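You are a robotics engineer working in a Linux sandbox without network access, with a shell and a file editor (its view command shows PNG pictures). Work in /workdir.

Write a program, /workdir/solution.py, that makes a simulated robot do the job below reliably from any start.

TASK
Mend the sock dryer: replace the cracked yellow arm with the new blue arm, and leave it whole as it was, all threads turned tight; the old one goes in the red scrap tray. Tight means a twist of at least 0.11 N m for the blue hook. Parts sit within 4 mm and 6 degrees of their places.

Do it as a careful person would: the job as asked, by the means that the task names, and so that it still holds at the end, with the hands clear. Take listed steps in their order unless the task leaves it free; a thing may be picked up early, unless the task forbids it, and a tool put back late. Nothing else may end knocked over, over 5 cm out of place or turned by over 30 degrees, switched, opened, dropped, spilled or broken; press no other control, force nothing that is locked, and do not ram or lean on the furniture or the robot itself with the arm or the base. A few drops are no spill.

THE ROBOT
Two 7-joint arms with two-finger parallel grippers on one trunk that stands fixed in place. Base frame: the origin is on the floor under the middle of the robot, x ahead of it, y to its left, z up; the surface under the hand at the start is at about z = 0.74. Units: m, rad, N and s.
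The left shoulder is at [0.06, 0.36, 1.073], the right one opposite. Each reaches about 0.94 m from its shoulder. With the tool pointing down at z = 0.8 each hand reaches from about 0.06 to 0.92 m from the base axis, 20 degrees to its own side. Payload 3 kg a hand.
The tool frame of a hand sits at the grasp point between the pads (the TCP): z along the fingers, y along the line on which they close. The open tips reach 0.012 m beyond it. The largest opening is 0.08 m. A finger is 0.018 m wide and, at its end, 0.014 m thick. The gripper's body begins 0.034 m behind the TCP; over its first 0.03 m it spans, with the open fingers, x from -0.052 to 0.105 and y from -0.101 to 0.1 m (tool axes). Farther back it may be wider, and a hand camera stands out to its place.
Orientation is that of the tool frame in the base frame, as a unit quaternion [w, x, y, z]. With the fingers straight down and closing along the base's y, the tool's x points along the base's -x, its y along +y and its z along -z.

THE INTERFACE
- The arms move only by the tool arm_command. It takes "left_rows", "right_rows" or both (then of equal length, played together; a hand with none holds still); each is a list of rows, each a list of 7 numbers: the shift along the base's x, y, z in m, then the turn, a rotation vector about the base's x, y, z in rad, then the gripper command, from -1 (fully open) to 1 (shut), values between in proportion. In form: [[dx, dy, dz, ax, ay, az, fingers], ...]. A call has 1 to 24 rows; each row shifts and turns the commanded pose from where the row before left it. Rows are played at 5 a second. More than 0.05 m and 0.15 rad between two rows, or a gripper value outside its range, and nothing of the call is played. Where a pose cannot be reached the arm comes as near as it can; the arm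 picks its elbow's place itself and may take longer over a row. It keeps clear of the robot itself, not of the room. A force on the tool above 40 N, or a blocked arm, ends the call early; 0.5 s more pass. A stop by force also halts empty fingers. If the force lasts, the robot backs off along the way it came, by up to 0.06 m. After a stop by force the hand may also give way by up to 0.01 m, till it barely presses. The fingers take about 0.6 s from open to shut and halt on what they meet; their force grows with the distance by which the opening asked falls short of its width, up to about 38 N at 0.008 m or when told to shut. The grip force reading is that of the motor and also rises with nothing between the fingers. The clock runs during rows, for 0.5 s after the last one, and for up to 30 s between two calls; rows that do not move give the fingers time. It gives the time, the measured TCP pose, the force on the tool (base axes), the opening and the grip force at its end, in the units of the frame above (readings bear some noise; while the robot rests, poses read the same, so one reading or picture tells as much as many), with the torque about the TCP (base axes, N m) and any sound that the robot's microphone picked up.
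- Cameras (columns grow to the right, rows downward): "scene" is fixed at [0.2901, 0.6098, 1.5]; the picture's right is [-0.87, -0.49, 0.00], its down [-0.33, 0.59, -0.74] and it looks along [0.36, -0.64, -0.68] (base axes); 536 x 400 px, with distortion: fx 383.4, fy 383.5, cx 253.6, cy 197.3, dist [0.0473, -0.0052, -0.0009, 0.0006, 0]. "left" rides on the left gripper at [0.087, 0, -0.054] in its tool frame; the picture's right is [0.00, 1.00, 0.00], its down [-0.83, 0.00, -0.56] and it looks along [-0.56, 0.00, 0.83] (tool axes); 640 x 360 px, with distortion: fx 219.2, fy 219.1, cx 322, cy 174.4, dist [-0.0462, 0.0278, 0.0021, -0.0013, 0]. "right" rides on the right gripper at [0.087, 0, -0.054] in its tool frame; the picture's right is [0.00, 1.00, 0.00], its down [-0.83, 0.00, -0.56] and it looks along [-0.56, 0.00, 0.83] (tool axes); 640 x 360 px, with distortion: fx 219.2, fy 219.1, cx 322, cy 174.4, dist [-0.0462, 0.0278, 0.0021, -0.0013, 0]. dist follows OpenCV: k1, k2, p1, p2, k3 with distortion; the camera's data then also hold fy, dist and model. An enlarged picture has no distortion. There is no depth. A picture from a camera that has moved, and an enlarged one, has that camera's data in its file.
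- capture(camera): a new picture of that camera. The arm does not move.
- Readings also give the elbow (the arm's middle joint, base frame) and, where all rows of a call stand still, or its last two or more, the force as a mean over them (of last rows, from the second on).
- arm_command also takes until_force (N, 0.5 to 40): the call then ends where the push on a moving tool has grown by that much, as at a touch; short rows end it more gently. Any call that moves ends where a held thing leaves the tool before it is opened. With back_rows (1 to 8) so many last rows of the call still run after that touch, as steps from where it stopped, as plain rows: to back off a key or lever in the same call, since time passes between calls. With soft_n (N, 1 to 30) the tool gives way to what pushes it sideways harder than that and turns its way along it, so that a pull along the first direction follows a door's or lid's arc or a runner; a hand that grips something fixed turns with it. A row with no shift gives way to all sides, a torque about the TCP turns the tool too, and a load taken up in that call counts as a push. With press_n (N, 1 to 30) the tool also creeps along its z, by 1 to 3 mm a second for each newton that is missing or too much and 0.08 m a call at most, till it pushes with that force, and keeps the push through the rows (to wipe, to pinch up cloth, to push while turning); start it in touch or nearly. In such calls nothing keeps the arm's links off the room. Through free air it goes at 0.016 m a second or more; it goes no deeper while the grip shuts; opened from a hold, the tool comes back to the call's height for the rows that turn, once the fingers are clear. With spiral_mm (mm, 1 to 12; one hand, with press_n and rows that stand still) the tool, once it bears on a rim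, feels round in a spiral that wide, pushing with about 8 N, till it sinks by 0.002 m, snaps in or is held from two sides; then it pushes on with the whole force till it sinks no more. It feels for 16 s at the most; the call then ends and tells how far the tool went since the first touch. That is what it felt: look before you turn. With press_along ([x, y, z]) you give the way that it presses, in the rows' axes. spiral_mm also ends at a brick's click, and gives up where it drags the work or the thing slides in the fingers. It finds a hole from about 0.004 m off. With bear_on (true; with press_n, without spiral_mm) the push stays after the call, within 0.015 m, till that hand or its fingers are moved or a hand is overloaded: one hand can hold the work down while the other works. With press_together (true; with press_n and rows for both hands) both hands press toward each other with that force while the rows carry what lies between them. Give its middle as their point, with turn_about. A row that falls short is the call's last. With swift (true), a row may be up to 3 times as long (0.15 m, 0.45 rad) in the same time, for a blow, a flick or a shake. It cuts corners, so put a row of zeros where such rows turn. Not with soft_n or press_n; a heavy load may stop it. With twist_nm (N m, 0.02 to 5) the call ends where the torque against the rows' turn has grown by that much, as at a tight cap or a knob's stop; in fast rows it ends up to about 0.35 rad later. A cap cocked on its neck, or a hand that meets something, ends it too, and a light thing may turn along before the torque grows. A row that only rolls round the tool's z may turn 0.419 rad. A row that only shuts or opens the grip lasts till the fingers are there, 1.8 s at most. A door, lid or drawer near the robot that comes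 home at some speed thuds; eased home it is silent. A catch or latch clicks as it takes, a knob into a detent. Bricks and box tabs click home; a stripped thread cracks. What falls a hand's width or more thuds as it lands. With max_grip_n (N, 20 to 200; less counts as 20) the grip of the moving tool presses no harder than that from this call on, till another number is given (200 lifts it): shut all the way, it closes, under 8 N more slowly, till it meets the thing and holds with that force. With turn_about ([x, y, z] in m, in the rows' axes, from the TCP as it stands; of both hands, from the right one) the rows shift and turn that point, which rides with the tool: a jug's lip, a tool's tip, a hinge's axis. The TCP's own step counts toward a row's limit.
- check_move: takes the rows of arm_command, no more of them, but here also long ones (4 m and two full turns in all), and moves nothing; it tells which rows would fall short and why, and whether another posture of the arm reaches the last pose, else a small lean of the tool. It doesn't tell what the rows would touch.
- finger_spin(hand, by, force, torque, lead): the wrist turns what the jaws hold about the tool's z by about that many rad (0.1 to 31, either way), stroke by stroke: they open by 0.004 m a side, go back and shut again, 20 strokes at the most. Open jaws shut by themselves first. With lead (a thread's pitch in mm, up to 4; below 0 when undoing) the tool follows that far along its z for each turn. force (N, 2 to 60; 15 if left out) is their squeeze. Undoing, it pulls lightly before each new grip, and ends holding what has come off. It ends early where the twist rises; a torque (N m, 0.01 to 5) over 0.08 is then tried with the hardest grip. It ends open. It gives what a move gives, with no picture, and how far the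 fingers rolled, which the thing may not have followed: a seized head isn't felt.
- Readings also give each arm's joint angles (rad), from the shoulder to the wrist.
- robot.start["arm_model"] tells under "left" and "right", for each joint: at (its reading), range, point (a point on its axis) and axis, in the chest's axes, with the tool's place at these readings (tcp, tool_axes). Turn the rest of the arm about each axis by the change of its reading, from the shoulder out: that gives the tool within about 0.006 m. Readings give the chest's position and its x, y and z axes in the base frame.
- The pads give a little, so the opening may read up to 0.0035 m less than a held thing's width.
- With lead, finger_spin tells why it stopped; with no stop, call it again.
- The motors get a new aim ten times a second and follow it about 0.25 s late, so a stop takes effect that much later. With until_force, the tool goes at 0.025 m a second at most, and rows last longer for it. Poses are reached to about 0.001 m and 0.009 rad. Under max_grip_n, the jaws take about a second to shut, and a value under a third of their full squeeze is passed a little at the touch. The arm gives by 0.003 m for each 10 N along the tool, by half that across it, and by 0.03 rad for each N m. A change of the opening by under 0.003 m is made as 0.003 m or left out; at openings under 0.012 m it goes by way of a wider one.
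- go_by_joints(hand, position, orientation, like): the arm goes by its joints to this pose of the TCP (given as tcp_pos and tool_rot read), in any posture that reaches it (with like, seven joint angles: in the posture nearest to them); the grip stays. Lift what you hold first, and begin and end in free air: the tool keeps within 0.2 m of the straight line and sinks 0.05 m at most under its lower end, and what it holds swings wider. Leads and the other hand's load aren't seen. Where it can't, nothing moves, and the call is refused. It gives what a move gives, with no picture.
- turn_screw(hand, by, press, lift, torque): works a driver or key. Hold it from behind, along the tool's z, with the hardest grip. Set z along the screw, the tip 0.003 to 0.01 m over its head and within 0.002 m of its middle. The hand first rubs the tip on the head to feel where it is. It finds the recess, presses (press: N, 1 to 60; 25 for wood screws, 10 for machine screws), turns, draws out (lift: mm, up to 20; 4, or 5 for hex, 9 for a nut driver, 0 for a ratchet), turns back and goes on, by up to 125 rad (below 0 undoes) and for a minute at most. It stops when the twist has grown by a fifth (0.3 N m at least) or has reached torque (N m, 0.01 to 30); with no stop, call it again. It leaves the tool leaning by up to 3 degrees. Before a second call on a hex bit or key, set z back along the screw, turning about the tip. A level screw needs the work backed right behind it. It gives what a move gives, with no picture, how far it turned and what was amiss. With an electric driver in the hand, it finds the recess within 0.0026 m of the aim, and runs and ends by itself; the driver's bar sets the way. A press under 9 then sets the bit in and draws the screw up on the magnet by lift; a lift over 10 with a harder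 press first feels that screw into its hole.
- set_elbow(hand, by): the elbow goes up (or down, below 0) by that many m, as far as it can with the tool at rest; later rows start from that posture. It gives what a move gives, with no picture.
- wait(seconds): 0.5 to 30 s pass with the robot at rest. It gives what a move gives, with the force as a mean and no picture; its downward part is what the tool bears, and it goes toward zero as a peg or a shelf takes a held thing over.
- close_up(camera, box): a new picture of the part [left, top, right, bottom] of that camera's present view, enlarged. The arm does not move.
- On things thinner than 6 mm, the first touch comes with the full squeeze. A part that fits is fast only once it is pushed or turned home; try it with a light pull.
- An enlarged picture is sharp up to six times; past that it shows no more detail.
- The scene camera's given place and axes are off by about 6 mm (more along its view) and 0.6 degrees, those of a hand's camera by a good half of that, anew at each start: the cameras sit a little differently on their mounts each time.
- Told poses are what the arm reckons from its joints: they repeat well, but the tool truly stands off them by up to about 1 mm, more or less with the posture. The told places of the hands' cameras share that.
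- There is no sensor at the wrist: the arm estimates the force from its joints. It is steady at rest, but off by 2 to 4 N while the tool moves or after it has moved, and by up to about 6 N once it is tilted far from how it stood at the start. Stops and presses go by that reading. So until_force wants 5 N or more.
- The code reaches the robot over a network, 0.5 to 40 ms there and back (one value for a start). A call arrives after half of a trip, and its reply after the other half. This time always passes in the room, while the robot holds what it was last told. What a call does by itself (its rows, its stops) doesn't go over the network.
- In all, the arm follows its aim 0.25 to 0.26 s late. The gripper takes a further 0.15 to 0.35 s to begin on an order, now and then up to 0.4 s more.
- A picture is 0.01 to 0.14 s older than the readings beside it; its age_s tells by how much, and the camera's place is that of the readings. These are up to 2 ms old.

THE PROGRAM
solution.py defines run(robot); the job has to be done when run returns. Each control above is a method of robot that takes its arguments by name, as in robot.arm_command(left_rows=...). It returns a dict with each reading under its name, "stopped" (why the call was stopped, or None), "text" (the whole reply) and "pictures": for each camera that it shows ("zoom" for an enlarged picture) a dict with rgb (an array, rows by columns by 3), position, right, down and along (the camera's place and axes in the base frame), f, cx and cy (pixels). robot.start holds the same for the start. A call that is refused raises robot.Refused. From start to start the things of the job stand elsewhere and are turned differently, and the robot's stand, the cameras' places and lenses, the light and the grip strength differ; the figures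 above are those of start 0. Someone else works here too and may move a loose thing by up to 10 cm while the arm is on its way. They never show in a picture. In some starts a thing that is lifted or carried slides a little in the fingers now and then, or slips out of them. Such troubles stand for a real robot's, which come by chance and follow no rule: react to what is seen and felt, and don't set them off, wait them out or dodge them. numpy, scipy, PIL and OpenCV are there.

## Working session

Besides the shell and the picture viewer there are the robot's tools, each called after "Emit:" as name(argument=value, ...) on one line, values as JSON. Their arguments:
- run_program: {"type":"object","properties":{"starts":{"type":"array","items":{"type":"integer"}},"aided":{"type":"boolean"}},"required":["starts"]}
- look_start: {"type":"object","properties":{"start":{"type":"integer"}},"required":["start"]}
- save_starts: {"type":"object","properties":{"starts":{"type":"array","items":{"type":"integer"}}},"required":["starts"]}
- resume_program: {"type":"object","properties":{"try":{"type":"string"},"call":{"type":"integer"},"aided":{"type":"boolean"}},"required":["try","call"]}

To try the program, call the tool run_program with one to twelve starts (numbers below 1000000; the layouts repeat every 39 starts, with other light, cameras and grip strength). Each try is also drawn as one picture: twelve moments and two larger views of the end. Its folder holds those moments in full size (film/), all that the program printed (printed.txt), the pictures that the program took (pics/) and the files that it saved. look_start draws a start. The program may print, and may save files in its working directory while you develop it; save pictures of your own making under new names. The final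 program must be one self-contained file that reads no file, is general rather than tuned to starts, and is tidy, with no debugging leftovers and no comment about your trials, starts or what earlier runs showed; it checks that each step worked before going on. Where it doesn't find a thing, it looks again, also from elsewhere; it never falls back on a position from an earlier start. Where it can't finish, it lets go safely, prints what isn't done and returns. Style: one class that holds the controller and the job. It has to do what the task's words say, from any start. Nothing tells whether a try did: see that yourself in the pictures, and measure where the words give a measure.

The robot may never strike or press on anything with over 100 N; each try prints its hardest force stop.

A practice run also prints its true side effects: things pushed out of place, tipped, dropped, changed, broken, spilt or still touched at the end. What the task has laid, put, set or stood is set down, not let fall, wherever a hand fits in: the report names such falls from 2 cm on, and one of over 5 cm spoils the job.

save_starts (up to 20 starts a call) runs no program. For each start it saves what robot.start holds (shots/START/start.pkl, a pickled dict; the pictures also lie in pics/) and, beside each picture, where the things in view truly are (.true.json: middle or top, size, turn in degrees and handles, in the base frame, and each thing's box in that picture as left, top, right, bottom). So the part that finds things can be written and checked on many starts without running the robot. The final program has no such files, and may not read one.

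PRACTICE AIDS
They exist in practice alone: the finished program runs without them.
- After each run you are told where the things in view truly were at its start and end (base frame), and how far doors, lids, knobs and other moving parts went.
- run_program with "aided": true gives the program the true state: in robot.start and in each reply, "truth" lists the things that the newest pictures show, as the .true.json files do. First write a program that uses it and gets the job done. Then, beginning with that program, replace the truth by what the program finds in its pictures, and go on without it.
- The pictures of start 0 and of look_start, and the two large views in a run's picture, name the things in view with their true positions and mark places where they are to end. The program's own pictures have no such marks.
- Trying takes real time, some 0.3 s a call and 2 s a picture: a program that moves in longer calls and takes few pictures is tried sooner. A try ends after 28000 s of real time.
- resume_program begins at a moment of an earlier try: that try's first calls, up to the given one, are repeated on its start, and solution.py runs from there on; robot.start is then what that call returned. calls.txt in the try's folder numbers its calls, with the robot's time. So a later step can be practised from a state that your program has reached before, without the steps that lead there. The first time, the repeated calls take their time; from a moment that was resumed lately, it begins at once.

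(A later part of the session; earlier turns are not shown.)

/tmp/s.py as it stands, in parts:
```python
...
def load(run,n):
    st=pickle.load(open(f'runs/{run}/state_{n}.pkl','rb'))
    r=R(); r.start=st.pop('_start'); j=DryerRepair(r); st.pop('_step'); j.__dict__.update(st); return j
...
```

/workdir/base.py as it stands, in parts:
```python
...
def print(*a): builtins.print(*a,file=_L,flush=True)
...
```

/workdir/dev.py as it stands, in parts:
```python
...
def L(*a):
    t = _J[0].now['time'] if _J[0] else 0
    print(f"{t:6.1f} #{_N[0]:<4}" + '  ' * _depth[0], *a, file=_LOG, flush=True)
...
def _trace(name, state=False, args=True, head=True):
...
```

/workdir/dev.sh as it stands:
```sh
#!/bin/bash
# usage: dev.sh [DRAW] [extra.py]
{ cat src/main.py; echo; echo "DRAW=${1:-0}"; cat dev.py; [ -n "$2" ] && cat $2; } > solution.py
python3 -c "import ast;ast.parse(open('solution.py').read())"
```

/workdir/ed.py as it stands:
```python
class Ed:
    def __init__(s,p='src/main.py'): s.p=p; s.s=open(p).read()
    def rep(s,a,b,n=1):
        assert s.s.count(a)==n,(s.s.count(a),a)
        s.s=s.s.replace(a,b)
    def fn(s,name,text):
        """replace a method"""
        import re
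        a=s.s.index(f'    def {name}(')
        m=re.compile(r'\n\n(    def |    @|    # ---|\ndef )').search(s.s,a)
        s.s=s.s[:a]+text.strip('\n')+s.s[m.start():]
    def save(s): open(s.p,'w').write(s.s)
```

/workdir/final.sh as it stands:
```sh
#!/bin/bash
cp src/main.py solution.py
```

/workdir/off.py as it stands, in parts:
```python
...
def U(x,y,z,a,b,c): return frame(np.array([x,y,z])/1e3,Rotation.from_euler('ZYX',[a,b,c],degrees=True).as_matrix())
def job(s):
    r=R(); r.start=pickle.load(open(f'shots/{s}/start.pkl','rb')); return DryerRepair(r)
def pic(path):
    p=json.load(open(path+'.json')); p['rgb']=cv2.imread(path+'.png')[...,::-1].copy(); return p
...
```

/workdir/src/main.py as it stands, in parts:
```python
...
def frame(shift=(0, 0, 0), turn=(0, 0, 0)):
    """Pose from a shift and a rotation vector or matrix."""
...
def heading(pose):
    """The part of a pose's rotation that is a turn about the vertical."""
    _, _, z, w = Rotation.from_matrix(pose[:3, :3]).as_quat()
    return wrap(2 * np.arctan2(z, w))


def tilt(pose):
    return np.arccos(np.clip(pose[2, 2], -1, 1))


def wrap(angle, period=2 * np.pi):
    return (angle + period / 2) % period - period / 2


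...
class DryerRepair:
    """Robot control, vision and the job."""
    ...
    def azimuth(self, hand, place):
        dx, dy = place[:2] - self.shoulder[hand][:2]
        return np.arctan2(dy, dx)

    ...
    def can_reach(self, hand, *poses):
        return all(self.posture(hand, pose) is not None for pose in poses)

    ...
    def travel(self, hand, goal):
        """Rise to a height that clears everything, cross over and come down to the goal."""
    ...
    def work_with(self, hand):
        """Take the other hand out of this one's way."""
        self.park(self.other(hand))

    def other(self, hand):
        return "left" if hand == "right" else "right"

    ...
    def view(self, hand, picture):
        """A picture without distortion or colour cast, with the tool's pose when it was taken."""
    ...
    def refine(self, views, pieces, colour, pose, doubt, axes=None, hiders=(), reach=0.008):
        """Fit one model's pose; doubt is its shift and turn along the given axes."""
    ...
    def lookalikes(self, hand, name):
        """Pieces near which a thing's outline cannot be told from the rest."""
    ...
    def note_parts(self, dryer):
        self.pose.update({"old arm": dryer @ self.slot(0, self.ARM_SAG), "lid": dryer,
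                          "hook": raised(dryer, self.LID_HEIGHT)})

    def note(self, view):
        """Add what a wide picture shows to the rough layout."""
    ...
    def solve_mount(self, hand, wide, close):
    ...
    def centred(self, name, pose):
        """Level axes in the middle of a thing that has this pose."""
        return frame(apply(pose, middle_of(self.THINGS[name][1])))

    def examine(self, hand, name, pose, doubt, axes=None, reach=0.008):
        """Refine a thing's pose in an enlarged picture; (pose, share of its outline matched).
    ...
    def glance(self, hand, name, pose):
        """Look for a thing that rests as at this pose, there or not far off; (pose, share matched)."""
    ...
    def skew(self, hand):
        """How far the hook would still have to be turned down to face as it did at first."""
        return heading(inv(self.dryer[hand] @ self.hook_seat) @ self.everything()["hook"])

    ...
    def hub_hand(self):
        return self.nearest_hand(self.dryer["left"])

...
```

```bash
cd /workdir && python - <<'E'
import cv2,numpy as np,json
P='runs/072_start148/pics/'
ims=[]
for n,c in (('148_left',(322,145)),('308_left',(318,148)),('305_left',(100,110)),('136_left',(318,220)),('329_right',(318,220))):
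    im=cv2.imread(P+n+'.png'); r=45 if c[1]<200 else 100
    ims.append(cv2.resize(im[c[1]-r:c[1]+r,c[0]-r:c[0]+r],(320,320),interpolation=cv2.INTER_CUBIC))
    d=json.load(open(P+n+'.json')); print(n,np.round(d['position'],3),np.round(d['right'],2),np.round(d['along'],2))
cv2.imwrite('/tmp/z.png',np.hstack(ims))
E
sed -n 845,876p src/main.py; sed -n 931,1008p src/main.py; sed -n 1174,1205p src/main.py;  sed -n 1378,1400p src/main.py
```

```text
148_left [ 0.432 -0.064  1.043] [ 0.75  0.66 -0.01] [ 0.37 -0.43 -0.83]
308_left [ 0.433 -0.06   1.043] [0.75 0.66 0.  ] [ 0.37 -0.42 -0.83]
305_left [0.559 0.11  1.042] [ 0.45  0.89 -0.  ] [ 0.51 -0.26 -0.82]
136_left [ 0.523 -0.091  0.927] [ 1.   -0.01  0.  ] [-0.   -0.56 -0.82]
329_right [0.648 0.142 1.006] [ 0.94  0.34 -0.  ] [ 0.19 -0.54 -0.82]
    def centred(self, name, pose):
        """Level axes in the middle of a thing that has this pose."""
        return frame(apply(pose, middle_of(self.THINGS[name][1])))

    def examine(self, hand, name, pose, doubt, axes=None, reach=0.008):
        """Refine a thing's pose in an enlarged picture; (pose, share of its outline matched).

        If it fits badly, it is tried with only the nearest edges, and then free to lean.
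        """
        colour, pieces, _ = self.THINGS[name]
        view, others = self.look(hand, apply(pose, np.vstack(pieces))), self.lookalikes(hand, name)
        axes = self.centred(name, pose) if axes is None else axes
        best, share = self.refine([view], pieces, colour, pose, doubt, axes, others, reach)
        leaning = np.maximum(doubt, (0, 0, 0, 0.05, 0.05, 0))
        for doubt, reach, bias in ((doubt, 0.0015, 0.02), (leaning, 0.004, 0.12)):
            if share < 0.7:
                other, better = self.refine([view], pieces, colour, pose, doubt, axes, others, reach)
                if better > share + bias and norm(apply(other - pose, middle_of(pieces))) < 0.004:
                    best, share = other, better
        return best, share

    def glance(self, hand, name, pose):
        """Look for a thing that rests as at this pose, there or not far off; (pose, share matched)."""
        colour, pieces, _ = self.THINGS[name]
        view, axes = self.look(hand), self.centred(name, pose)
        there, share = self.refine([view], pieces, colour, pose, (0.008, 0.008, 0.001, 0.01, 0.01, 0.03), axes,
                                   self.lookalikes(hand, name), 0.014)
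        rest = frame((0, 0, pose[2, 3] - self.table), pose[:3, :3])
        elsewhere, better = self.spot(view, name, [rest], axes[:3, 3], 0.15)
        bias = 0.02 if name == "hook" else 0.25
        return (elsewhere, better) if better > share + bias else (there, share)

    def recognise(self, views, name, middle):
        """The pose of a thing that may lie in any way, from several views; (pose, share matched)."""
        colour, pieces, _ = self.THINGS[name]
        others, corners = self.lookalikes(views[0]["hand"], name), np.vstack(self.pieces(name))
        rolls = {"lid": (0, np.pi), "hook": (0, 1.74, -1.74)}.get(name, (np.pi / 2, -np.pi / 2))
        rests = [raised(rest, -apply(rest, corners)[:, 2].min())
                 for rest in (frame(turn=(roll, 0, 0)) for roll in rolls)]
        guesses = [(self.spot(view, name, [raised(rest, level)], middle, radius)[0], 0.02, 0.05) for view in views
                   for rest in rests for level, radius in ((0, 0.3), (0, 0.08), (self.HUB_HEIGHT, 0.08))]
        guesses += [(pose, 0.15, 0) for cloud in self.carve(views, name, middle) for pose in self.drape(name, cloud)]
        guesses = [guess for guess in guesses if guess[0] is not None]
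        if name.endswith("arm"):    # it may have dropped back into the slot or onto the rack
            guesses += [(seat, 0.005, 0.1) for seat in (self.dryer[views[0]["hand"]] @ self.seat("new arm"), self.rack)
                        if norm(self.centred(name, seat)[:2, 3] - middle[:2]) < 0.1]
        if name == "hook":    # only the gap in its ring tells it from its mirror image
            guesses += [(pose @ frame(turn=(0, 0, np.pi)), lean, favour) for pose, lean, favour in guesses]
        found = [(0.0, None, 0.0)]
        for pose, lean, favour in guesses:
            pose, share = self.refine(views, pieces, colour, pose, (0.005, 0.005, 0.005, lean, lean, 0.15),
                                      self.centred(name, pose), others)
            if name == "lid":
                pose = self.upper_side(views, pose)
            height = apply(pose, corners)[:, 2].min() - self.table
            if height > -0.008:
                found.append((share + favour - 0.1 * (height > 0.008), pose, share))
        return max(found, key=lambda item: item[0])[1:]

    def hunt(self, hand, name, middle):
        """Take three views of a place and search them for a fallen thing; (pose, share matched)."""
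        self.work_with(hand)
        if hand not in self.held:
            self.set_opening(hand, 0.08)
        views = []
        for swing, back in ((-0.9, 0.13), (0.0, -0.02), (0.9, 0.13)):
            self.travel(hand, self.viewpoint(hand, middle, 0.27, back, swing))
            views.append(self.look(hand))
        return self.recognise(views, name, middle)

    def sightings(self, hand, name):
        """Ever wider searches for a thing, each of which gives (pose, share matched)."""
        last = self.pose[name]
        middle, hub = self.centred(name, last)[:3, 3], self.dryer[hand][:3, 3]
        if name not in self.lost or self.on_stud(hand, last):
            for height, back, swing in ((0.25, 0.05, 0), (0.3, 0.1, 0.7), (0.3, 0.1, -0.7)):
                self.work_with(hand)
                self.travel(hand, self.viewpoint(hand, middle, height, back, swing))
                yield self.glance(hand, name, last)
        yield self.hunt(hand, name, middle)
        if name == "lid" and norm(middle[:2] - hub[:2]) < 0.02:
            yield self.glance(hand, name, self.dryer[hand])
        for shift in ((-0.1, 0), (-0.1, -0.3), (-0.1, 0.3), (0.1, -0.15), (0.1, 0.15)):
            place = frame(hub + np.r_[shift, 0])
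            yield self.hunt(self.nearest_hand(place), name, place[:3, 3])

    def grounded(self, hand, name, pose):
        """The pose, put right down on the table or the tray's floor if it is nearly there."""
        if name == "tray":
            return frame((*pose[:2, 3], self.table), (0, 0, heading(pose)))
        corners = apply(pose, np.vstack(self.pieces(name)))
        floor = self.sample(self.relief(hand, [name]), self.cells(corners))
        gap = (corners[:, 2] - np.where(floor < self.table + 0.008, floor, self.table)).min()
        return raised(pose, -gap) if abs(gap) < 0.0045 else pose

    def locate(self, hand, name):
        """Find a thing anew, starting where it was last known to be."""
        for pose, share in self.sightings(hand, name):
            if self.is_match(name, share):
                if name == "lid":
                    pose = pose @ frame(turn=(0, 0, heading(self.pose[name]) - heading(pose)))
                self.pose[name] = self.grounded(hand, name, pose)
                self.lost.discard(name)
                return
        raise LookupError(f"the {name} was not found")

    def nearest_hand(self, *poses):
        return min(self.SIDE, key=lambda hand: max(self.stretch(hand, pose) for pose in poses))

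    # ------------------------------------------------------------------ room on the table
    def choose_grip(self, name, aim=lambda hand, in_hand: in_hand):
        """A hand and a grip for a part as it lies, or None if neither hand can get at it.

        aim(hand, in_hand) is None if that hand cannot bring the part to its destination when it holds it like
        that. Failing a grip with which it can, one is chosen that allows a hand-over, and failing that any.
        """
        pose = self.pose[name]
        choices = []
        for hand in self.SIDE:
            relief = self.relief(hand, [name])
            for order, grips in enumerate((self.top_grips(name), self.other_grips(name))):
                for number, (offset, width) in enumerate(grips):
                    tool, rank = pose @ offset, number if order or name.endswith("arm") else 0
                    if tilt(tool @ self.DOWN) < 0.9 and all(
                            self.fits(withdrawn(tool, by), min(width + self.PLAY, 0.08), relief) for by in (0, 0.055)):
                        cost = self.stretch(hand, tool) + 0.03 * abs(self.roll(hand, tool))
                        choices.append(((order, rank // (1 + 31 * order), cost), hand, (offset, width)))
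        choices.sort(key=lambda choice: choice[0])
        takers = [hand for hand in self.SIDE
                  if any(aim(hand, inv(offset)) is not None for offset, _ in self.top_grips(name))]
        tests = (lambda hand, grip: aim(hand, inv(grip[0])) is not None,
                 lambda hand, grip: self.other(hand) in takers and self.meeting(hand, name, *grip, aim),
                 lambda hand, grip: self.meeting(hand, name, *grip, aim),
                 lambda hand, grip: True)
        for test in tests:
            for _, hand, grip in choices:
                if self.can_reach(hand, pose @ grip[0], withdrawn(pose @ grip[0], 0.055)) and test(hand, grip):
                    return hand, grip
        return None

    # ------------------------------------------------------------------ handling parts

    def fetch(self, name, aim, user):
        """Get a part into a hand that can bring it to its destination (see choose_grip); returns the hand."""
        for _ in range(8):
            hand = self.holder(name)
            if hand is None:
                choice = self.choose_grip(name, aim)
                if choice is None:
                    self.rake_out(name)
                    continue
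                hand, grip = choice
                self.work_with(hand)
                self.pick_up(hand, name, grip)
                if self.tool(hand)[2, 3] < self.table + 0.05:
                    self.draw_clear(hand)
                elif name != "hook" or not self.on_stud(hand, self.everything()[name]):
                    self.draw_out(hand, 0.045)
            self.work_with(hand)
            if aim(hand, self.held[hand][1]) is not None:
                return hand
            if not self.hand_over(hand, aim):
                self.put_aside(hand, user)
                self.locate(user, name)
        raise RuntimeError(f"the {name} could not be taken the right way")
```

View /tmp/z.png

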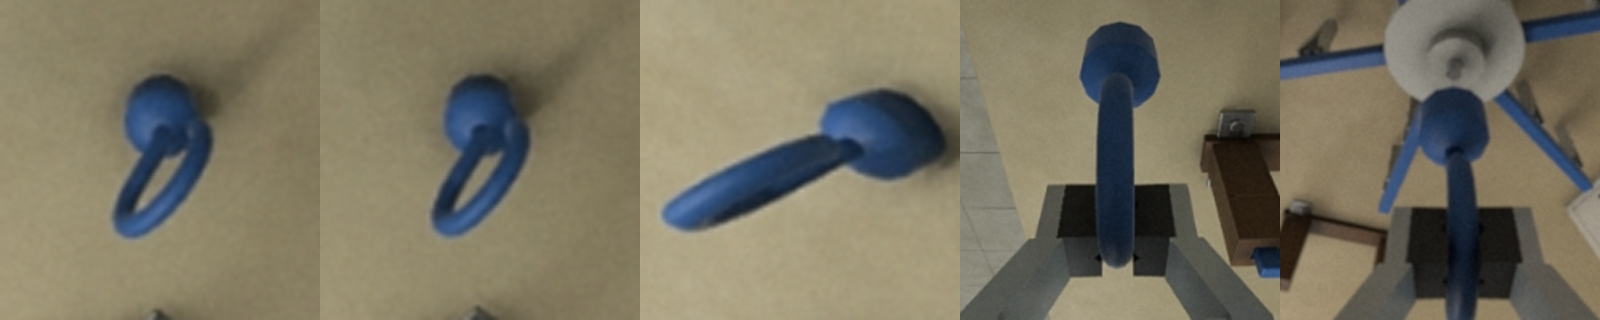

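```bash
cd /workdir && cat /tmp/o138.py; cat off.py; sed -n 745,794p src/main.py; sed -n 670,696p src/main.py
```

```text
from off import *
j=job(138); D='runs/067_start138/pics/'
for h in ('right','left'): j.note(j.view(h,j.robot.start['pictures'][h]))
for h,ws,zs in (('left',(5,10,14),(6,11,15)),('right',(20,25,30),(21,26,31))):
    ops=(0.08,0.055,0.035)
    wide=[dict(j.view(h,pic(D+f'{n:03d}_{h}')),opening=o) for n,o in zip(ws,ops)]
    close=[dict(j.view(h,pic(D+f'{n:03d}_zoom')),opening=o) for n,o in zip(zs,ops)]
    print(j.solve_mount(h,wide,close),P(j.dryer[h])); j.note_parts(j.dryer[h])
j.pose['lid']=U(511,154,740,0,0,0); j.pose['hook']=U(511,-256,740,60,0,0)
if j.map_corner is None: j.map_corner=j.dryer['right'][:2,3]-j.CELL*160
views=[j.view('right',pic(D+f'{n}_right')) for n in (203,205,207)]
true=j.pose['old arm']; print('seat',P(true))
p,s=j.recognise(views,'old arm',j.centred('old arm',true)[:3,3]); print(P(p),s, P(j.grounded('right','old arm',p)))
col,pieces,_=j.THINGS['old arm']
p,s=j.refine(views,pieces,col,true,(0.005,0.005,0.005,.02,.02,.15),j.centred('old arm',true),j.lookalikes('right','old arm')); print(P(p),s)
"""offline helpers: a job object from a saved start, views from saved pictures"""
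import pickle,sys,json,numpy as np,cv2,importlib
sys.path.insert(0,'src')
from main import *
np.set_printoptions(precision=4,suppress=True,linewidth=200)
class R: pass
def P(T):
    return 'None' if T is None else f"[{T[0,3]*1e3:.1f} {T[1,3]*1e3:.1f} {T[2,3]*1e3:.1f} | {' '.join('%.1f'%v for v in Rotation.from_matrix(T[:3,:3]).as_euler('ZYX',degrees=True))}]"
def U(x,y,z,a,b,c): return frame(np.array([x,y,z])/1e3,Rotation.from_euler('ZYX',[a,b,c],degrees=True).as_matrix())
def job(s):
    r=R(); r.start=pickle.load(open(f'shots/{s}/start.pkl','rb')); return DryerRepair(r)
def pic(path):
    p=json.load(open(path+'.json')); p['rgb']=cv2.imread(path+'.png')[...,::-1].copy(); return p
def draw(j,view,pose,pieces,hiders=(),k=1):
    im=np.clip(view['rgb'],0,255).astype(np.uint8).copy()
    im=cv2.resize(im,None,fx=k,fy=k,interpolation=cv2.INTER_CUBIC)
    T=inv(j.camera(view))@pose
    pts,_=j.outline(view,T,pieces,j.in_the_way(view,hiders))
    for u in j.pixels(view,apply(T,pts)): cv2.circle(im,tuple(int(v) for v in ((u+.5)*k-.5)*8),8,(0,255,0),-1,cv2.LINE_AA,3)
    return im[...,::-1]
import re,glob
def from_run(run):
    s=int(run.split('start')[1]); j=job(s)
    for h in ('right','left'): j.note(j.view(h,j.robot.start['pictures'][h]))
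    for l in open(f'runs/{run}/log.txt'):
        m=re.search(r'mount (\w+) \[(.*?)\] dryer \[(.*?)\]',l)
        if m:
            f=lambda t:U(*[float(v) for v in t.replace('|',' ').split()])
            h=m[1]; j.mount[h]=j.told_mount[h]@f(m[2]); j.dryer[h]=f(m[3]); j.table=j.dryer[h][2,3]-j.HUB_HEIGHT; j.note_parts(j.dryer[h])
    return j
def wides(run):
    return [p[:-4] for p in sorted(glob.glob(f'runs/{run}/pics/*.png')) if ('left' in p or 'right' in p) and '000_' not in p]
    def survey(self):
        """Find dryer, new arm and tray, looking from further places for as long as one is missing."""
        for hand in ("right", "left"):
            self.note(self.view(hand, self.robot.start["pictures"][hand]))
        for ahead, aside in ((0.5, 0.1), (0.5, 0.3), (0.62, 0.2), (0.35, 0.2)):
            for hand in self.SIDE:
                if self.rack is not None and "tray" in self.pose:
                    return
                self.work_with(hand)
                self.travel(hand, self.pointing_down((ahead, self.SIDE[hand] * aside, self.table + 0.38), 0))
                self.note(self.look(hand))
        if self.rack is None or "tray" not in self.pose:
            raise RuntimeError("dryer, new arm and tray were not all found")

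    def viewpoint(self, hand, place, height, back=0.1, swing=0.0):
        """A tool pose, height above the table, from which the camera looks at the place."""
        yaw = self.azimuth(hand, place) + swing
        toward = np.array([np.cos(yaw), np.sin(yaw), 0])
        at = np.r_[place[:2], self.table + height] - back * toward
        if hand in self.held:    # what the hand holds hides the middle of the view
            at += np.copysign(0.1, yaw) * np.cross(toward, (0, 0, 1))
        away = at - self.shoulder[hand]
        away[2] = 0
        at -= away * max(0.0, 1 - (self.REACH - 0.02) / norm(away))
        return self.pointing_down(at, yaw)

    def calibrate(self, hand):
        """Measure how the hand's camera really sits, from its fingers and three views of the dryer."""
        self.work_with(hand)
        for height in (0.25, 0.3, 0.22):
            hub = self.dryer[hand][:3, 3]
            wide, close, mounts = [], [], []
            for swing, back, width in ((-0.8, 0.11, 0.08), (0.0, -0.03, 0.055), (0.8, 0.11, 0.035)):
                self.travel(hand, self.viewpoint(hand, hub, height, back, swing * self.SIDE[hand]))
                self.set_opening(hand, width)
                picture = self.robot.capture(camera=hand)["pictures"][hand]
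                mounts.append(inv(self.tool(hand)) @ self.told_camera(picture))
                wide.append(picture)
                span = box((-0.012, 0.012), (-width / 2 - 0.016, width / 2 + 0.016), (-0.008, 0.012))
                close.append(self.look(hand, apply(self.tool(hand), span)))
            self.told_mount[hand] = frame(np.mean(mounts, axis=0)[:3, 3],
                                          Rotation.from_matrix(np.array(mounts)[:, :3, :3]).mean().as_matrix())
            wide = [dict(self.view(hand, picture), opening=view["opening"]) for picture, view in zip(wide, close)]
            if self.solve_mount(hand, wide, close):
                self.note_parts(self.dryer[hand])
                for view in wide + [self.view(hand, self.robot.start["pictures"][hand])]:
                    self.note_table(view)
                return
        raise RuntimeError(f"the {hand} camera could not be calibrated")

        return pieces

    @staticmethod
    def is_match(name, share):
        """Whether enough of a thing's outline was matched; yellow stands out least from the table."""
        return share > (0.45 if name == "old arm" else 0.55)

    def spot(self, view, name, rests, middle, radius, pieces=None):
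        """Search a picture for a thing in any of the given resting poses; (pose, share matched)."""
        colour = self.THINGS[name][0]
        pieces = pieces or self.THINGS[name][1]
        others = self.lookalikes(view["hand"], name)
        taken = cv2.dilate(self.shadow(view, self.in_the_way(view, others)), np.ones((5, 5), np.uint8))
        image = self.mask(view, colour) * (view["seen"] & ~taken)
        period = {"lid": 0.1, "tray": np.pi}.get(name, 2 * np.pi)
        poses = [frame((0, 0, self.table), (0, 0, yaw)) @ rest
                 for rest in rests for yaw in np.arange(0, period, np.pi / 24)]
        centre = middle_of(pieces)
        found = self.match(view, image, pieces, poses, middle, radius)
        if found[0][0] < 0.15:
            return None, 0.0
        found = self.match(view, image, pieces, poses, apply(found[0][1], centre), 0.04)
        fits = [self.refine([view], pieces, colour, pose, (0.01, 0.01, 0.001, 0.01, 0.01, 0.15),
                            frame(apply(pose, centre)), others) for _, pose in found[:3]]
        return max(fits, key=lambda item: item[1])

    def find_dryer(self, view):
```

Emit:
save_starts(starts=[148])

```text
shots/148: start.pkl, pics/000_scene.true.json, pics/000_right.true.json, pics/000_left.true.json
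```

```bash
cd /workdir && cat > /tmp/o148.py <<'E'
from off import *
j=job(148); D='runs/072_start148/pics/'
for h in ('right','left'): j.note(j.view(h,j.robot.start['pictures'][h]))
for h,ws,zs in (('right',(5,9,14),(6,11,15)),('left',(20,25,30),(21,26,31))):
    ops=(0.08,0.055,0.035)
    wide=[dict(j.view(h,pic(D+f'{n:03d}_{h}')),opening=o) for n,o in zip(ws,ops)]
    close=[dict(j.view(h,pic(D+f'{n:03d}_zoom')),opening=o) for n,o in zip(zs,ops)]
    print(j.solve_mount(h,wide,close),P(j.dryer[h])); j.note_parts(j.dryer[h])
col,pieces,_=j.THINGS['hook']
for n in ('148_left','308_left'):
    v=dict(j.view('left',pic(D+n)),opening=0.08)
    j.look=lambda *a: v
    for y in (-189,-165):
        last=U(523,y,j.table*1e3,-90,0,0); axes=j.centred('hook',last)
        t,s=j.refine([v],pieces,col,last,(0.008,0.008,0.001,0.01,0.01,0.03),axes,j.lookalikes('left','hook'),0.014)
        g,s2=j.glance('left','hook',last)
        print(n,y,'there',P(t),round(s,2),'glance',P(g),round(s2,2))
E
./py /tmp/o148.py; grep -n "hook" shots/148/pics/000_scene.true.json | head -3; python - <<'E'
import json
d=json.load(open('/workdir/shots/148/pics/000_scene.true.json'))
t=d if isinstance(d,list) else d['things']
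print([ (x['name'],x.get('centre'),x.get('yaw')) for x in t if 'hook' in x['name']])
E
```

```text
True [681.0 49.4 819.5 | 150.0 -0.0 -0.0]
True [680.4 49.6 819.9 | 150.1 -0.0 0.0]
148_left -189 there [526.8 -190.8 739.0 | -90.1 -0.0 -0.0] 0.09 glance [522.2 -163.1 738.9 | 90.8 -0.1 0.1] 0.83
148_left -165 there [522.2 -163.1 738.9 | -89.6 0.1 -0.0] 0.79 glance [522.2 -163.1 738.9 | 90.8 -0.1 0.1] 0.83
308_left -189 there [517.1 -187.7 738.9 | -89.8 -0.0 -0.0] 0.17 glance [522.2 -162.8 738.9 | -88.3 0.0 -0.0] 0.82
308_left -165 there [522.1 -162.9 738.9 | -89.5 0.0 -0.0] 0.8 glance [522.2 -162.8 738.9 | -88.3 0.0 -0.0] 0.82
1:{"time_s": 0.0, "things": [{"name": "blue arm", "centre": [0.68, -0.045, 0.785], "size": [0.157, 0.01, 0.07], "yaw": -90.0, "tilt": 1, "foot_top_z": [0.748, 0.821], "box": [263, 157, 278, 178]}, {"name": "blue arm", "centre": [0.762, 0.003, 0.785], "size": [0.157, 0.01, 0.07], "yaw": -30.0, "tilt": 1, "foot_top_z": [0.748, 0.821], "box": [219, 154, 249, 186]}, {"name": "blue arm", "centre": [0.762, 0.097, 0.785], "size": [0.157, 0.01, 0.07], "yaw": 30.0, "tilt": 1, "foot_top_z": [0.748, 0.821], "box": [194, 186, 245, 212]}, {"name": "blue arm", "centre": [0.68, 0.144, 0.785], "size": [0.157, 0.01, 0.07], "yaw": 90.0, "tilt": 1, "foot_top_z": [0.748, 0.821], "box": [234, 194, 256, 248]}, {"name": "blue arm", "centre": [0.673, -0.28, 0.797], "size": [0.157, 0.01, 0.07], "yaw": 0.0, "tilt": 0, "foot_top_z": [0.762, 0.832], "box": [309, 116, 318, 123]}, {"name": "blue arm", "centre": [0.598, 0.003, 0.785], "size": [0.157, 0.01, 0.07], "yaw": -150.0, "tilt": 1, "foot_top_z": [0.748, 0.821], "box": [273, 176, 321, 199]}, {"name": "hub lid", "centre": [0.68, 0.05, 0.83], "size": [0.08, 0.076, 0.018], "yaw": -90.0, "tilt": 0, "foot_top_z": [0.821, 0.839],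 "box": [244, 173, 274, 195]}, {"name": "blue hook", "centre": [0.68, 0.05, 0.882], "size": [0.052, 0.03, 0.085], "yaw": -90.0, "tilt": 0, "foot_top_z": [0.839, 0.924], "box": [254, 153, 264, 183]}, {"name": "cracked yellow arm", "centre": [0.598, 0.097, 0.785], "size": [0.157, 0.01, 0.07], "yaw": 150.0, "tilt": 1, "foot_top_z": [0.748, 0.821], "box": [267, 192, 306, 239]}, {"name": "scrap tray", "top": [0.68, 0.39, 0.744], "size": [0.142, 0.222], "yaw": -90.0}]}
[('blue hook', [0.68, 0.05, 0.882], -90.0)]
```

```bash
cd /workdir
cat > /tmp/e.py <<'E'
from ed import Ed
e=Ed()
e.rep('''    def locate(self, hand, name):
        """Find a thing anew''','''    def open_side(self, hand, pose):
        """The standing hook's pose or its mirror image, as a look from the side at the gap in its ring shows."""
        place, poses = pose[:3, 3], [pose, pose @ frame(turn=(0, 0, np.pi))]
        for looker in (hand, self.other(hand)):
            swing = wrap(heading(pose) + np.pi / 2 - self.azimuth(looker, place), np.pi)
            viewpoint = self.viewpoint(looker, place, 0.25, 0.1 - 0.5 * (place[2] - self.table), swing)
            if self.can_reach(looker, viewpoint):
                self.work_with(looker)
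                self.travel(looker, viewpoint)
                doubt = (0.003, 0.003, 0.002, 0.01, 0.01, 0.08)
                return max(poses, key=lambda guess: self.examine(looker, "hook", guess, doubt)[1])
        return pose

    def locate(self, hand, name):
        """Find a thing anew''')
e.rep('''                    pose = pose @ frame(turn=(0, 0, heading(self.pose[name]) - heading(pose)))
''','''                    pose = pose @ frame(turn=(0, 0, heading(self.pose[name]) - heading(pose)))
                if name == "hook" and tilt(pose) < 0.3 and not self.held:
                    pose = self.open_side(hand, pose)
''')
e.rep('''        if name == "hook" and self.tight:
            print(f"The hook faces {abs(np.degrees(self.skew(hand))):.0f} degrees off its old heading.")
''','')
e.rep('''            print("The dryer is mended and the old arm is in the tray.")
''','''            skew = abs(np.degrees(self.skew(self.hub_hand())))
            print(f"The arm is replaced and the old one is in the tray. The hook is tight, {skew:.0f} degrees askew.")
            print("The dryer is mended." if skew <= 6 else "Not done: have the hook face as it did.")
''')
e.save()
E
./py /tmp/e.py; awk 'length>120' src/main.py; sed -n 120,200p dev.py
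cat > /tmp/flip.py <<'E'
_trace('open_side')
_gl = DryerRepair.glance
_flips = [0]
def _gl2(self, hand, name, pose):
    p, s = _gl(self, hand, name, pose)
    if name == 'hook' and p is not None:
        _flips[0] += 1
        if _flips[0] % 2: p = p @ frame(turn=(0, 0, np.pi)); L('INDUCED FLIP')
    return p, s
DryerRepair.glance = _gl2
E
./dev.sh 0 /tmp/flip.py; sed -n 1587,1619p src/main.py
```

```text
def _so2(self, hand, width):
    _so(self, hand, width)
    if width in (0, 0.071): L('closed', self.opening(hand))
DryerRepair.set_opening = _so2
        """Make one stroke with the held rake; False if there is none that would help."""
        stroke = self.plan_stroke(hand, *self.held[hand], name)
        if stroke is None:
            return False
        start, end, expected = stroke
        self.carry(hand, self.holding(hand, raised(start, 0.1)))
        self.measure_grip(hand)
        self.settle(hand, self.holding(hand, raised(start, 0.09)))
        short = self.feel(hand, self.holding(hand, start), 6)
        if short < 0.009:
            self.feel(hand, self.holding(hand, raised(end, short)), 7)
            self.pose[name] = expected
        self.draw_out(hand, 0.09)
        return True

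    def rake_out(self, name):
        """Draw a part that no hand can get at from under the dryer, with the hook or the old arm for a rake."""
        self.rakings += 1
        if self.rakings > 5:
            raise LookupError(f"the {name} could not be raked out")
        hub = self.dryer[self.hub_hand()]
        hands = sorted(self.SIDE, key=lambda hand: self.stretch(hand, self.pose[name]))
        for rake in self.RAKES:
            if rake != name and norm((self.pose[rake] - hub)[:2, 3]) > 0.1 and self.choose_grip(rake):
                rakers = [hand for hand in hands if self.plan_stroke(hand, rake, inv(self.top_grips(rake)[0][0]), name)]
                if rakers:
                    break
        else:
            raise LookupError(f"neither hand can get at the {name}")

        def aim(hand, in_hand):
            return in_hand if hand in rakers and in_hand[2, 2] < -0.9 else None
```

Emit:
run_program(starts=[148,13,12,6], aided=true)

```text
start 148: the program ran to its end; ended at 579 s after 362 calls; force stops 0; side effects: none; picture: runs/074_start148/film.png
truly, at the start (base frame, m): blue arm middle [0.68, -0.045, 0.785], turned -90.0 degrees; blue arm middle [0.762, 0.003, 0.785], turned -30.0 degrees; blue arm middle [0.762, 0.097, 0.785], turned 30.0 degrees; blue arm middle [0.68, 0.144, 0.785], turned 90.0 degrees; blue arm middle [0.673, -0.28, 0.797], turned 0.0 degrees; blue arm middle [0.598, 0.003, 0.785], turned -150.0 degrees; hub lid middle [0.68, 0.05, 0.83], turned -90.0 degrees; blue hook middle [0.68, 0.05, 0.882], turned -90.0 degrees; cracked yellow arm middle [0.598, 0.097, 0.785], turned 150.0 degrees; scrap tray top [0.68, 0.39, 0.744], turned -90.0 degrees
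truly, at the end (base frame, m): blue arm middle [0.68, -0.045, 0.785], turned -90.0 degrees; blue arm middle [0.762, 0.003, 0.785], turned -30.0 degrees; blue arm middle [0.762, 0.097, 0.785], turned 30.0 degrees; blue arm middle [0.68, 0.144, 0.785], turned 90.0 degrees; blue arm middle [0.598, 0.097, 0.785], turned 150.0 degrees; blue arm middle [0.598, 0.002, 0.785], turned -150.0 degrees; hub lid middle [0.68, 0.049, 0.83], turned -87.0 degrees; blue hook middle [0.68, 0.05, 0.882], turned -88.0 degrees; cracked yellow arm middle [0.676, 0.355, 0.749], turned 178.0 degrees; scrap tray top [0.68, 0.39, 0.744], turned -90.0 degrees
The hook bore a twist of 0.43 N m.
The arm is replaced and the old one is in the tray. The hook is tight, 2 degrees askew.
The dryer is mended.

start 13: the program ran to its end; ended at 583 s after 361 calls; force stops 0; side effects: none; picture: runs/074_start13/film.png
truly, at the start (base frame, m): blue arm middle [0.78, -0.045, 0.785], turned -90.0 degrees; blue arm middle [0.862, 0.003, 0.785], turned -30.0 degrees; blue arm middle [0.862, 0.097, 0.785], turned 30.0 degrees; blue arm middle [0.78, 0.144, 0.785], turned 90.0 degrees; blue arm middle [0.773, -0.28, 0.797], turned 0.0 degrees; blue arm middle [0.698, 0.003, 0.785], turned -150.0 degrees; hub lid middle [0.78, 0.05, 0.83], turned -90.0 degrees; blue hook middle [0.78, 0.05, 0.882], turned -90.0 degrees; cracked yellow arm middle [0.698, 0.097, 0.785], turned 150.0 degrees; scrap tray top [0.78, 0.39, 0.744], turned -90.0 degrees; red scrap tray middle [0.78, 0.39, 0.755], turned -90.0 degrees
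truly, at the end (base frame, m): blue arm middle [0.78, -0.045, 0.785], turned -90.0 degrees; blue arm middle [0.862, 0.002, 0.785], turned -30.0 degrees; blue arm middle [0.862, 0.097, 0.785], turned 30.0 degrees; blue arm middle [0.78, 0.144, 0.785], turned 90.0 degrees; blue arm middle [0.698, 0.097, 0.785], turned 150.0 degrees; blue arm middle [0.698, 0.002, 0.785], turned -150.0 degrees; hub lid middle [0.78, 0.049, 0.83], turned -90.0 degrees; blue hook middle [0.78, 0.05, 0.882], turned -88.0 degrees; cracked yellow arm middle [0.772, 0.355, 0.749], turned 177.0 degrees; scrap tray top [0.78, 0.39, 0.744], turned -90.0 degrees
The hook bore a twist of 0.43 N m.
The arm is replaced and the old one is in the tray. The hook is tight, 2 degrees askew.
The dryer is mended.

start 12: the program ran to its end; ended at 586 s after 365 calls; force stops 0; side effects: none; picture: runs/074_start12/film.png
truly, at the start (base frame, m): blue arm middle [0.73, -0.245, 0.785], turned -90.0 degrees; blue arm middle [0.812, -0.197, 0.785], turned -30.0 degrees; blue arm middle [0.812, -0.103, 0.785], turned 30.0 degrees; blue arm middle [0.73, -0.056, 0.785], turned 90.0 degrees; blue arm middle [0.723, -0.48, 0.797], turned 0.0 degrees; blue arm middle [0.648, -0.197, 0.785], turned -150.0 degrees; hub lid middle [0.73, -0.15, 0.83], turned -90.0 degrees; blue hook middle [0.73, -0.15, 0.882], turned -90.0 degrees; cracked yellow arm middle [0.648, -0.103, 0.785], turned 150.0 degrees; scrap tray top [0.73, 0.19, 0.744], turned -90.0 degrees; red scrap tray middle [0.73, 0.19, 0.755], turned -90.0 degrees
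truly, at the end (base frame, m): blue arm middle [0.73, -0.245, 0.785], turned -90.0 degrees; blue arm middle [0.812, -0.197, 0.785], turned -30.0 degrees; blue arm middle [0.812, -0.103, 0.785], turned 30.0 degrees; blue arm middle [0.73, -0.056, 0.785], turned 90.0 degrees; blue arm middle [0.648, -0.102, 0.785], turned 150.0 degrees; blue arm middle [0.648, -0.197, 0.785], turned -150.0 degrees; hub lid middle [0.73, -0.15, 0.83], turned -89.0 degrees; blue hook middle [0.73, -0.15, 0.882], turned -93.0 degrees; cracked yellow arm middle [0.724, 0.161, 0.749], turned 179.0 degrees; scrap tray top [0.73, 0.19, 0.744], turned -90.0 degrees
The hook bore a twist of 0.51 N m.
The arm is replaced and the old one is in the tray. The hook is tight, 3 degrees askew.
The dryer is mended.

start 6: the program ran to its end; ended at 587 s after 383 calls; force stops 0; side effects: none; picture: runs/074_start6/film.png
truly, at the start (base frame, m): blue arm middle [0.78, -0.195, 0.785], turned -90.0 degrees; blue arm middle [0.862, -0.147, 0.785], turned -30.0 degrees; blue arm middle [0.862, -0.053, 0.785], turned 30.0 degrees; blue arm middle [0.78, -0.005, 0.785], turned 90.0 degrees; blue arm middle [0.773, -0.43, 0.797], turned 0.0 degrees; blue arm middle [0.698, -0.147, 0.785], turned -150.0 degrees; hub lid middle [0.78, -0.1, 0.83], turned -90.0 degrees; blue hook middle [0.78, -0.1, 0.882], turned -90.0 degrees; cracked yellow arm middle [0.698, -0.053, 0.785], turned 150.0 degrees; scrap tray top [0.78, 0.24, 0.744], turned -90.0 degrees; red scrap tray middle [0.78, 0.24, 0.755], turned -90.0 degrees
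truly, at the end (base frame, m): blue arm middle [0.78, -0.195, 0.785], turned -90.0 degrees; blue arm middle [0.862, -0.147, 0.785], turned -30.0 degrees; blue arm middle [0.862, -0.053, 0.785], turned 30.0 degrees; blue arm middle [0.781, -0.005, 0.785], turned 90.0 degrees; blue arm middle [0.698, -0.052, 0.785], turned 150.0 degrees; blue arm middle [0.698, -0.147, 0.785], turned -150.0 degrees; hub lid middle [0.779, -0.099, 0.83], turned -85.0 degrees; blue hook middle [0.78, -0.1, 0.882], turned -91.0 degrees; cracked yellow arm middle [0.773, 0.209, 0.749], turned 178.0 degrees; scrap tray top [0.78, 0.24, 0.744], turned -90.0 degrees
The hook bore a twist of 0.50 N m.
The arm is replaced and the old one is in the tray. The hook is tight, 1 degrees askew.
The dryer is mended.
```

```bash
cd /workdir; for r in 148 13 12 6; do echo == $r; awk '/> open_side/{f=1; s=$0; sub(/.*\|/,"",s); printf "in%s ", substr(s,1,7)} f&&/< examine/{n=$NF; printf "%s ", n} /< open_side/{f=0; s=$0; sub(/.*\|/,"",s); print "out" substr(s,1,7)}' runs/074_start$r/log.txt; done
```

```text
== 148
in -89.5  0.7795) 0.9495) out 90.5 -
in 89.8 - 0.8826) 0.6793) out 89.8 -
in -90.1  0.7094) 0.8745) out 89.9 -
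in 92.4 - 0.9268) 0.7665) out 92.4 -
== 13
in -89.8  0.7811) 0.9415) out 90.2 -
in 119.8  0.9052) 0.7137) out 119.8 
in -60.1  0.7348) 0.9134) out 119.9 
in 92.1 0 0.9531) 0.7745) out 92.1 0
== 12
in -90.2  0.7692) 0.9394) out 89.8 0
in 28.7 - 0.8874) 0.6892) out 28.7 -
in -151.0 0.6853) 0.8627) out 29.0 -
in 86.2 - 0.9463) 0.7610) out 86.2 -
== 6
in -89.8  0.7626) 0.9487) out 90.2 0
in 60.0 - 0.8927) 0.7174) out 60.0 -
in -120.1 0.7293) 0.9009) out 59.9 -
in 88.6 - 0.9333) 0.7817) out 88.6 -
```

```bash
cd /workdir && sed -i 's/{skew:.0f} degrees askew/{skew:.1f} degrees askew/' src/main.py && cp src/main.py src/main_074.py && ./final.sh && python -m pyflakes solution.py 2>/dev/null; python -c "import ast;ast.parse(open('solution.py').read())" && grep -n "open(\|pickle\|imwrite" solution.py
```

```text
(no output)
```

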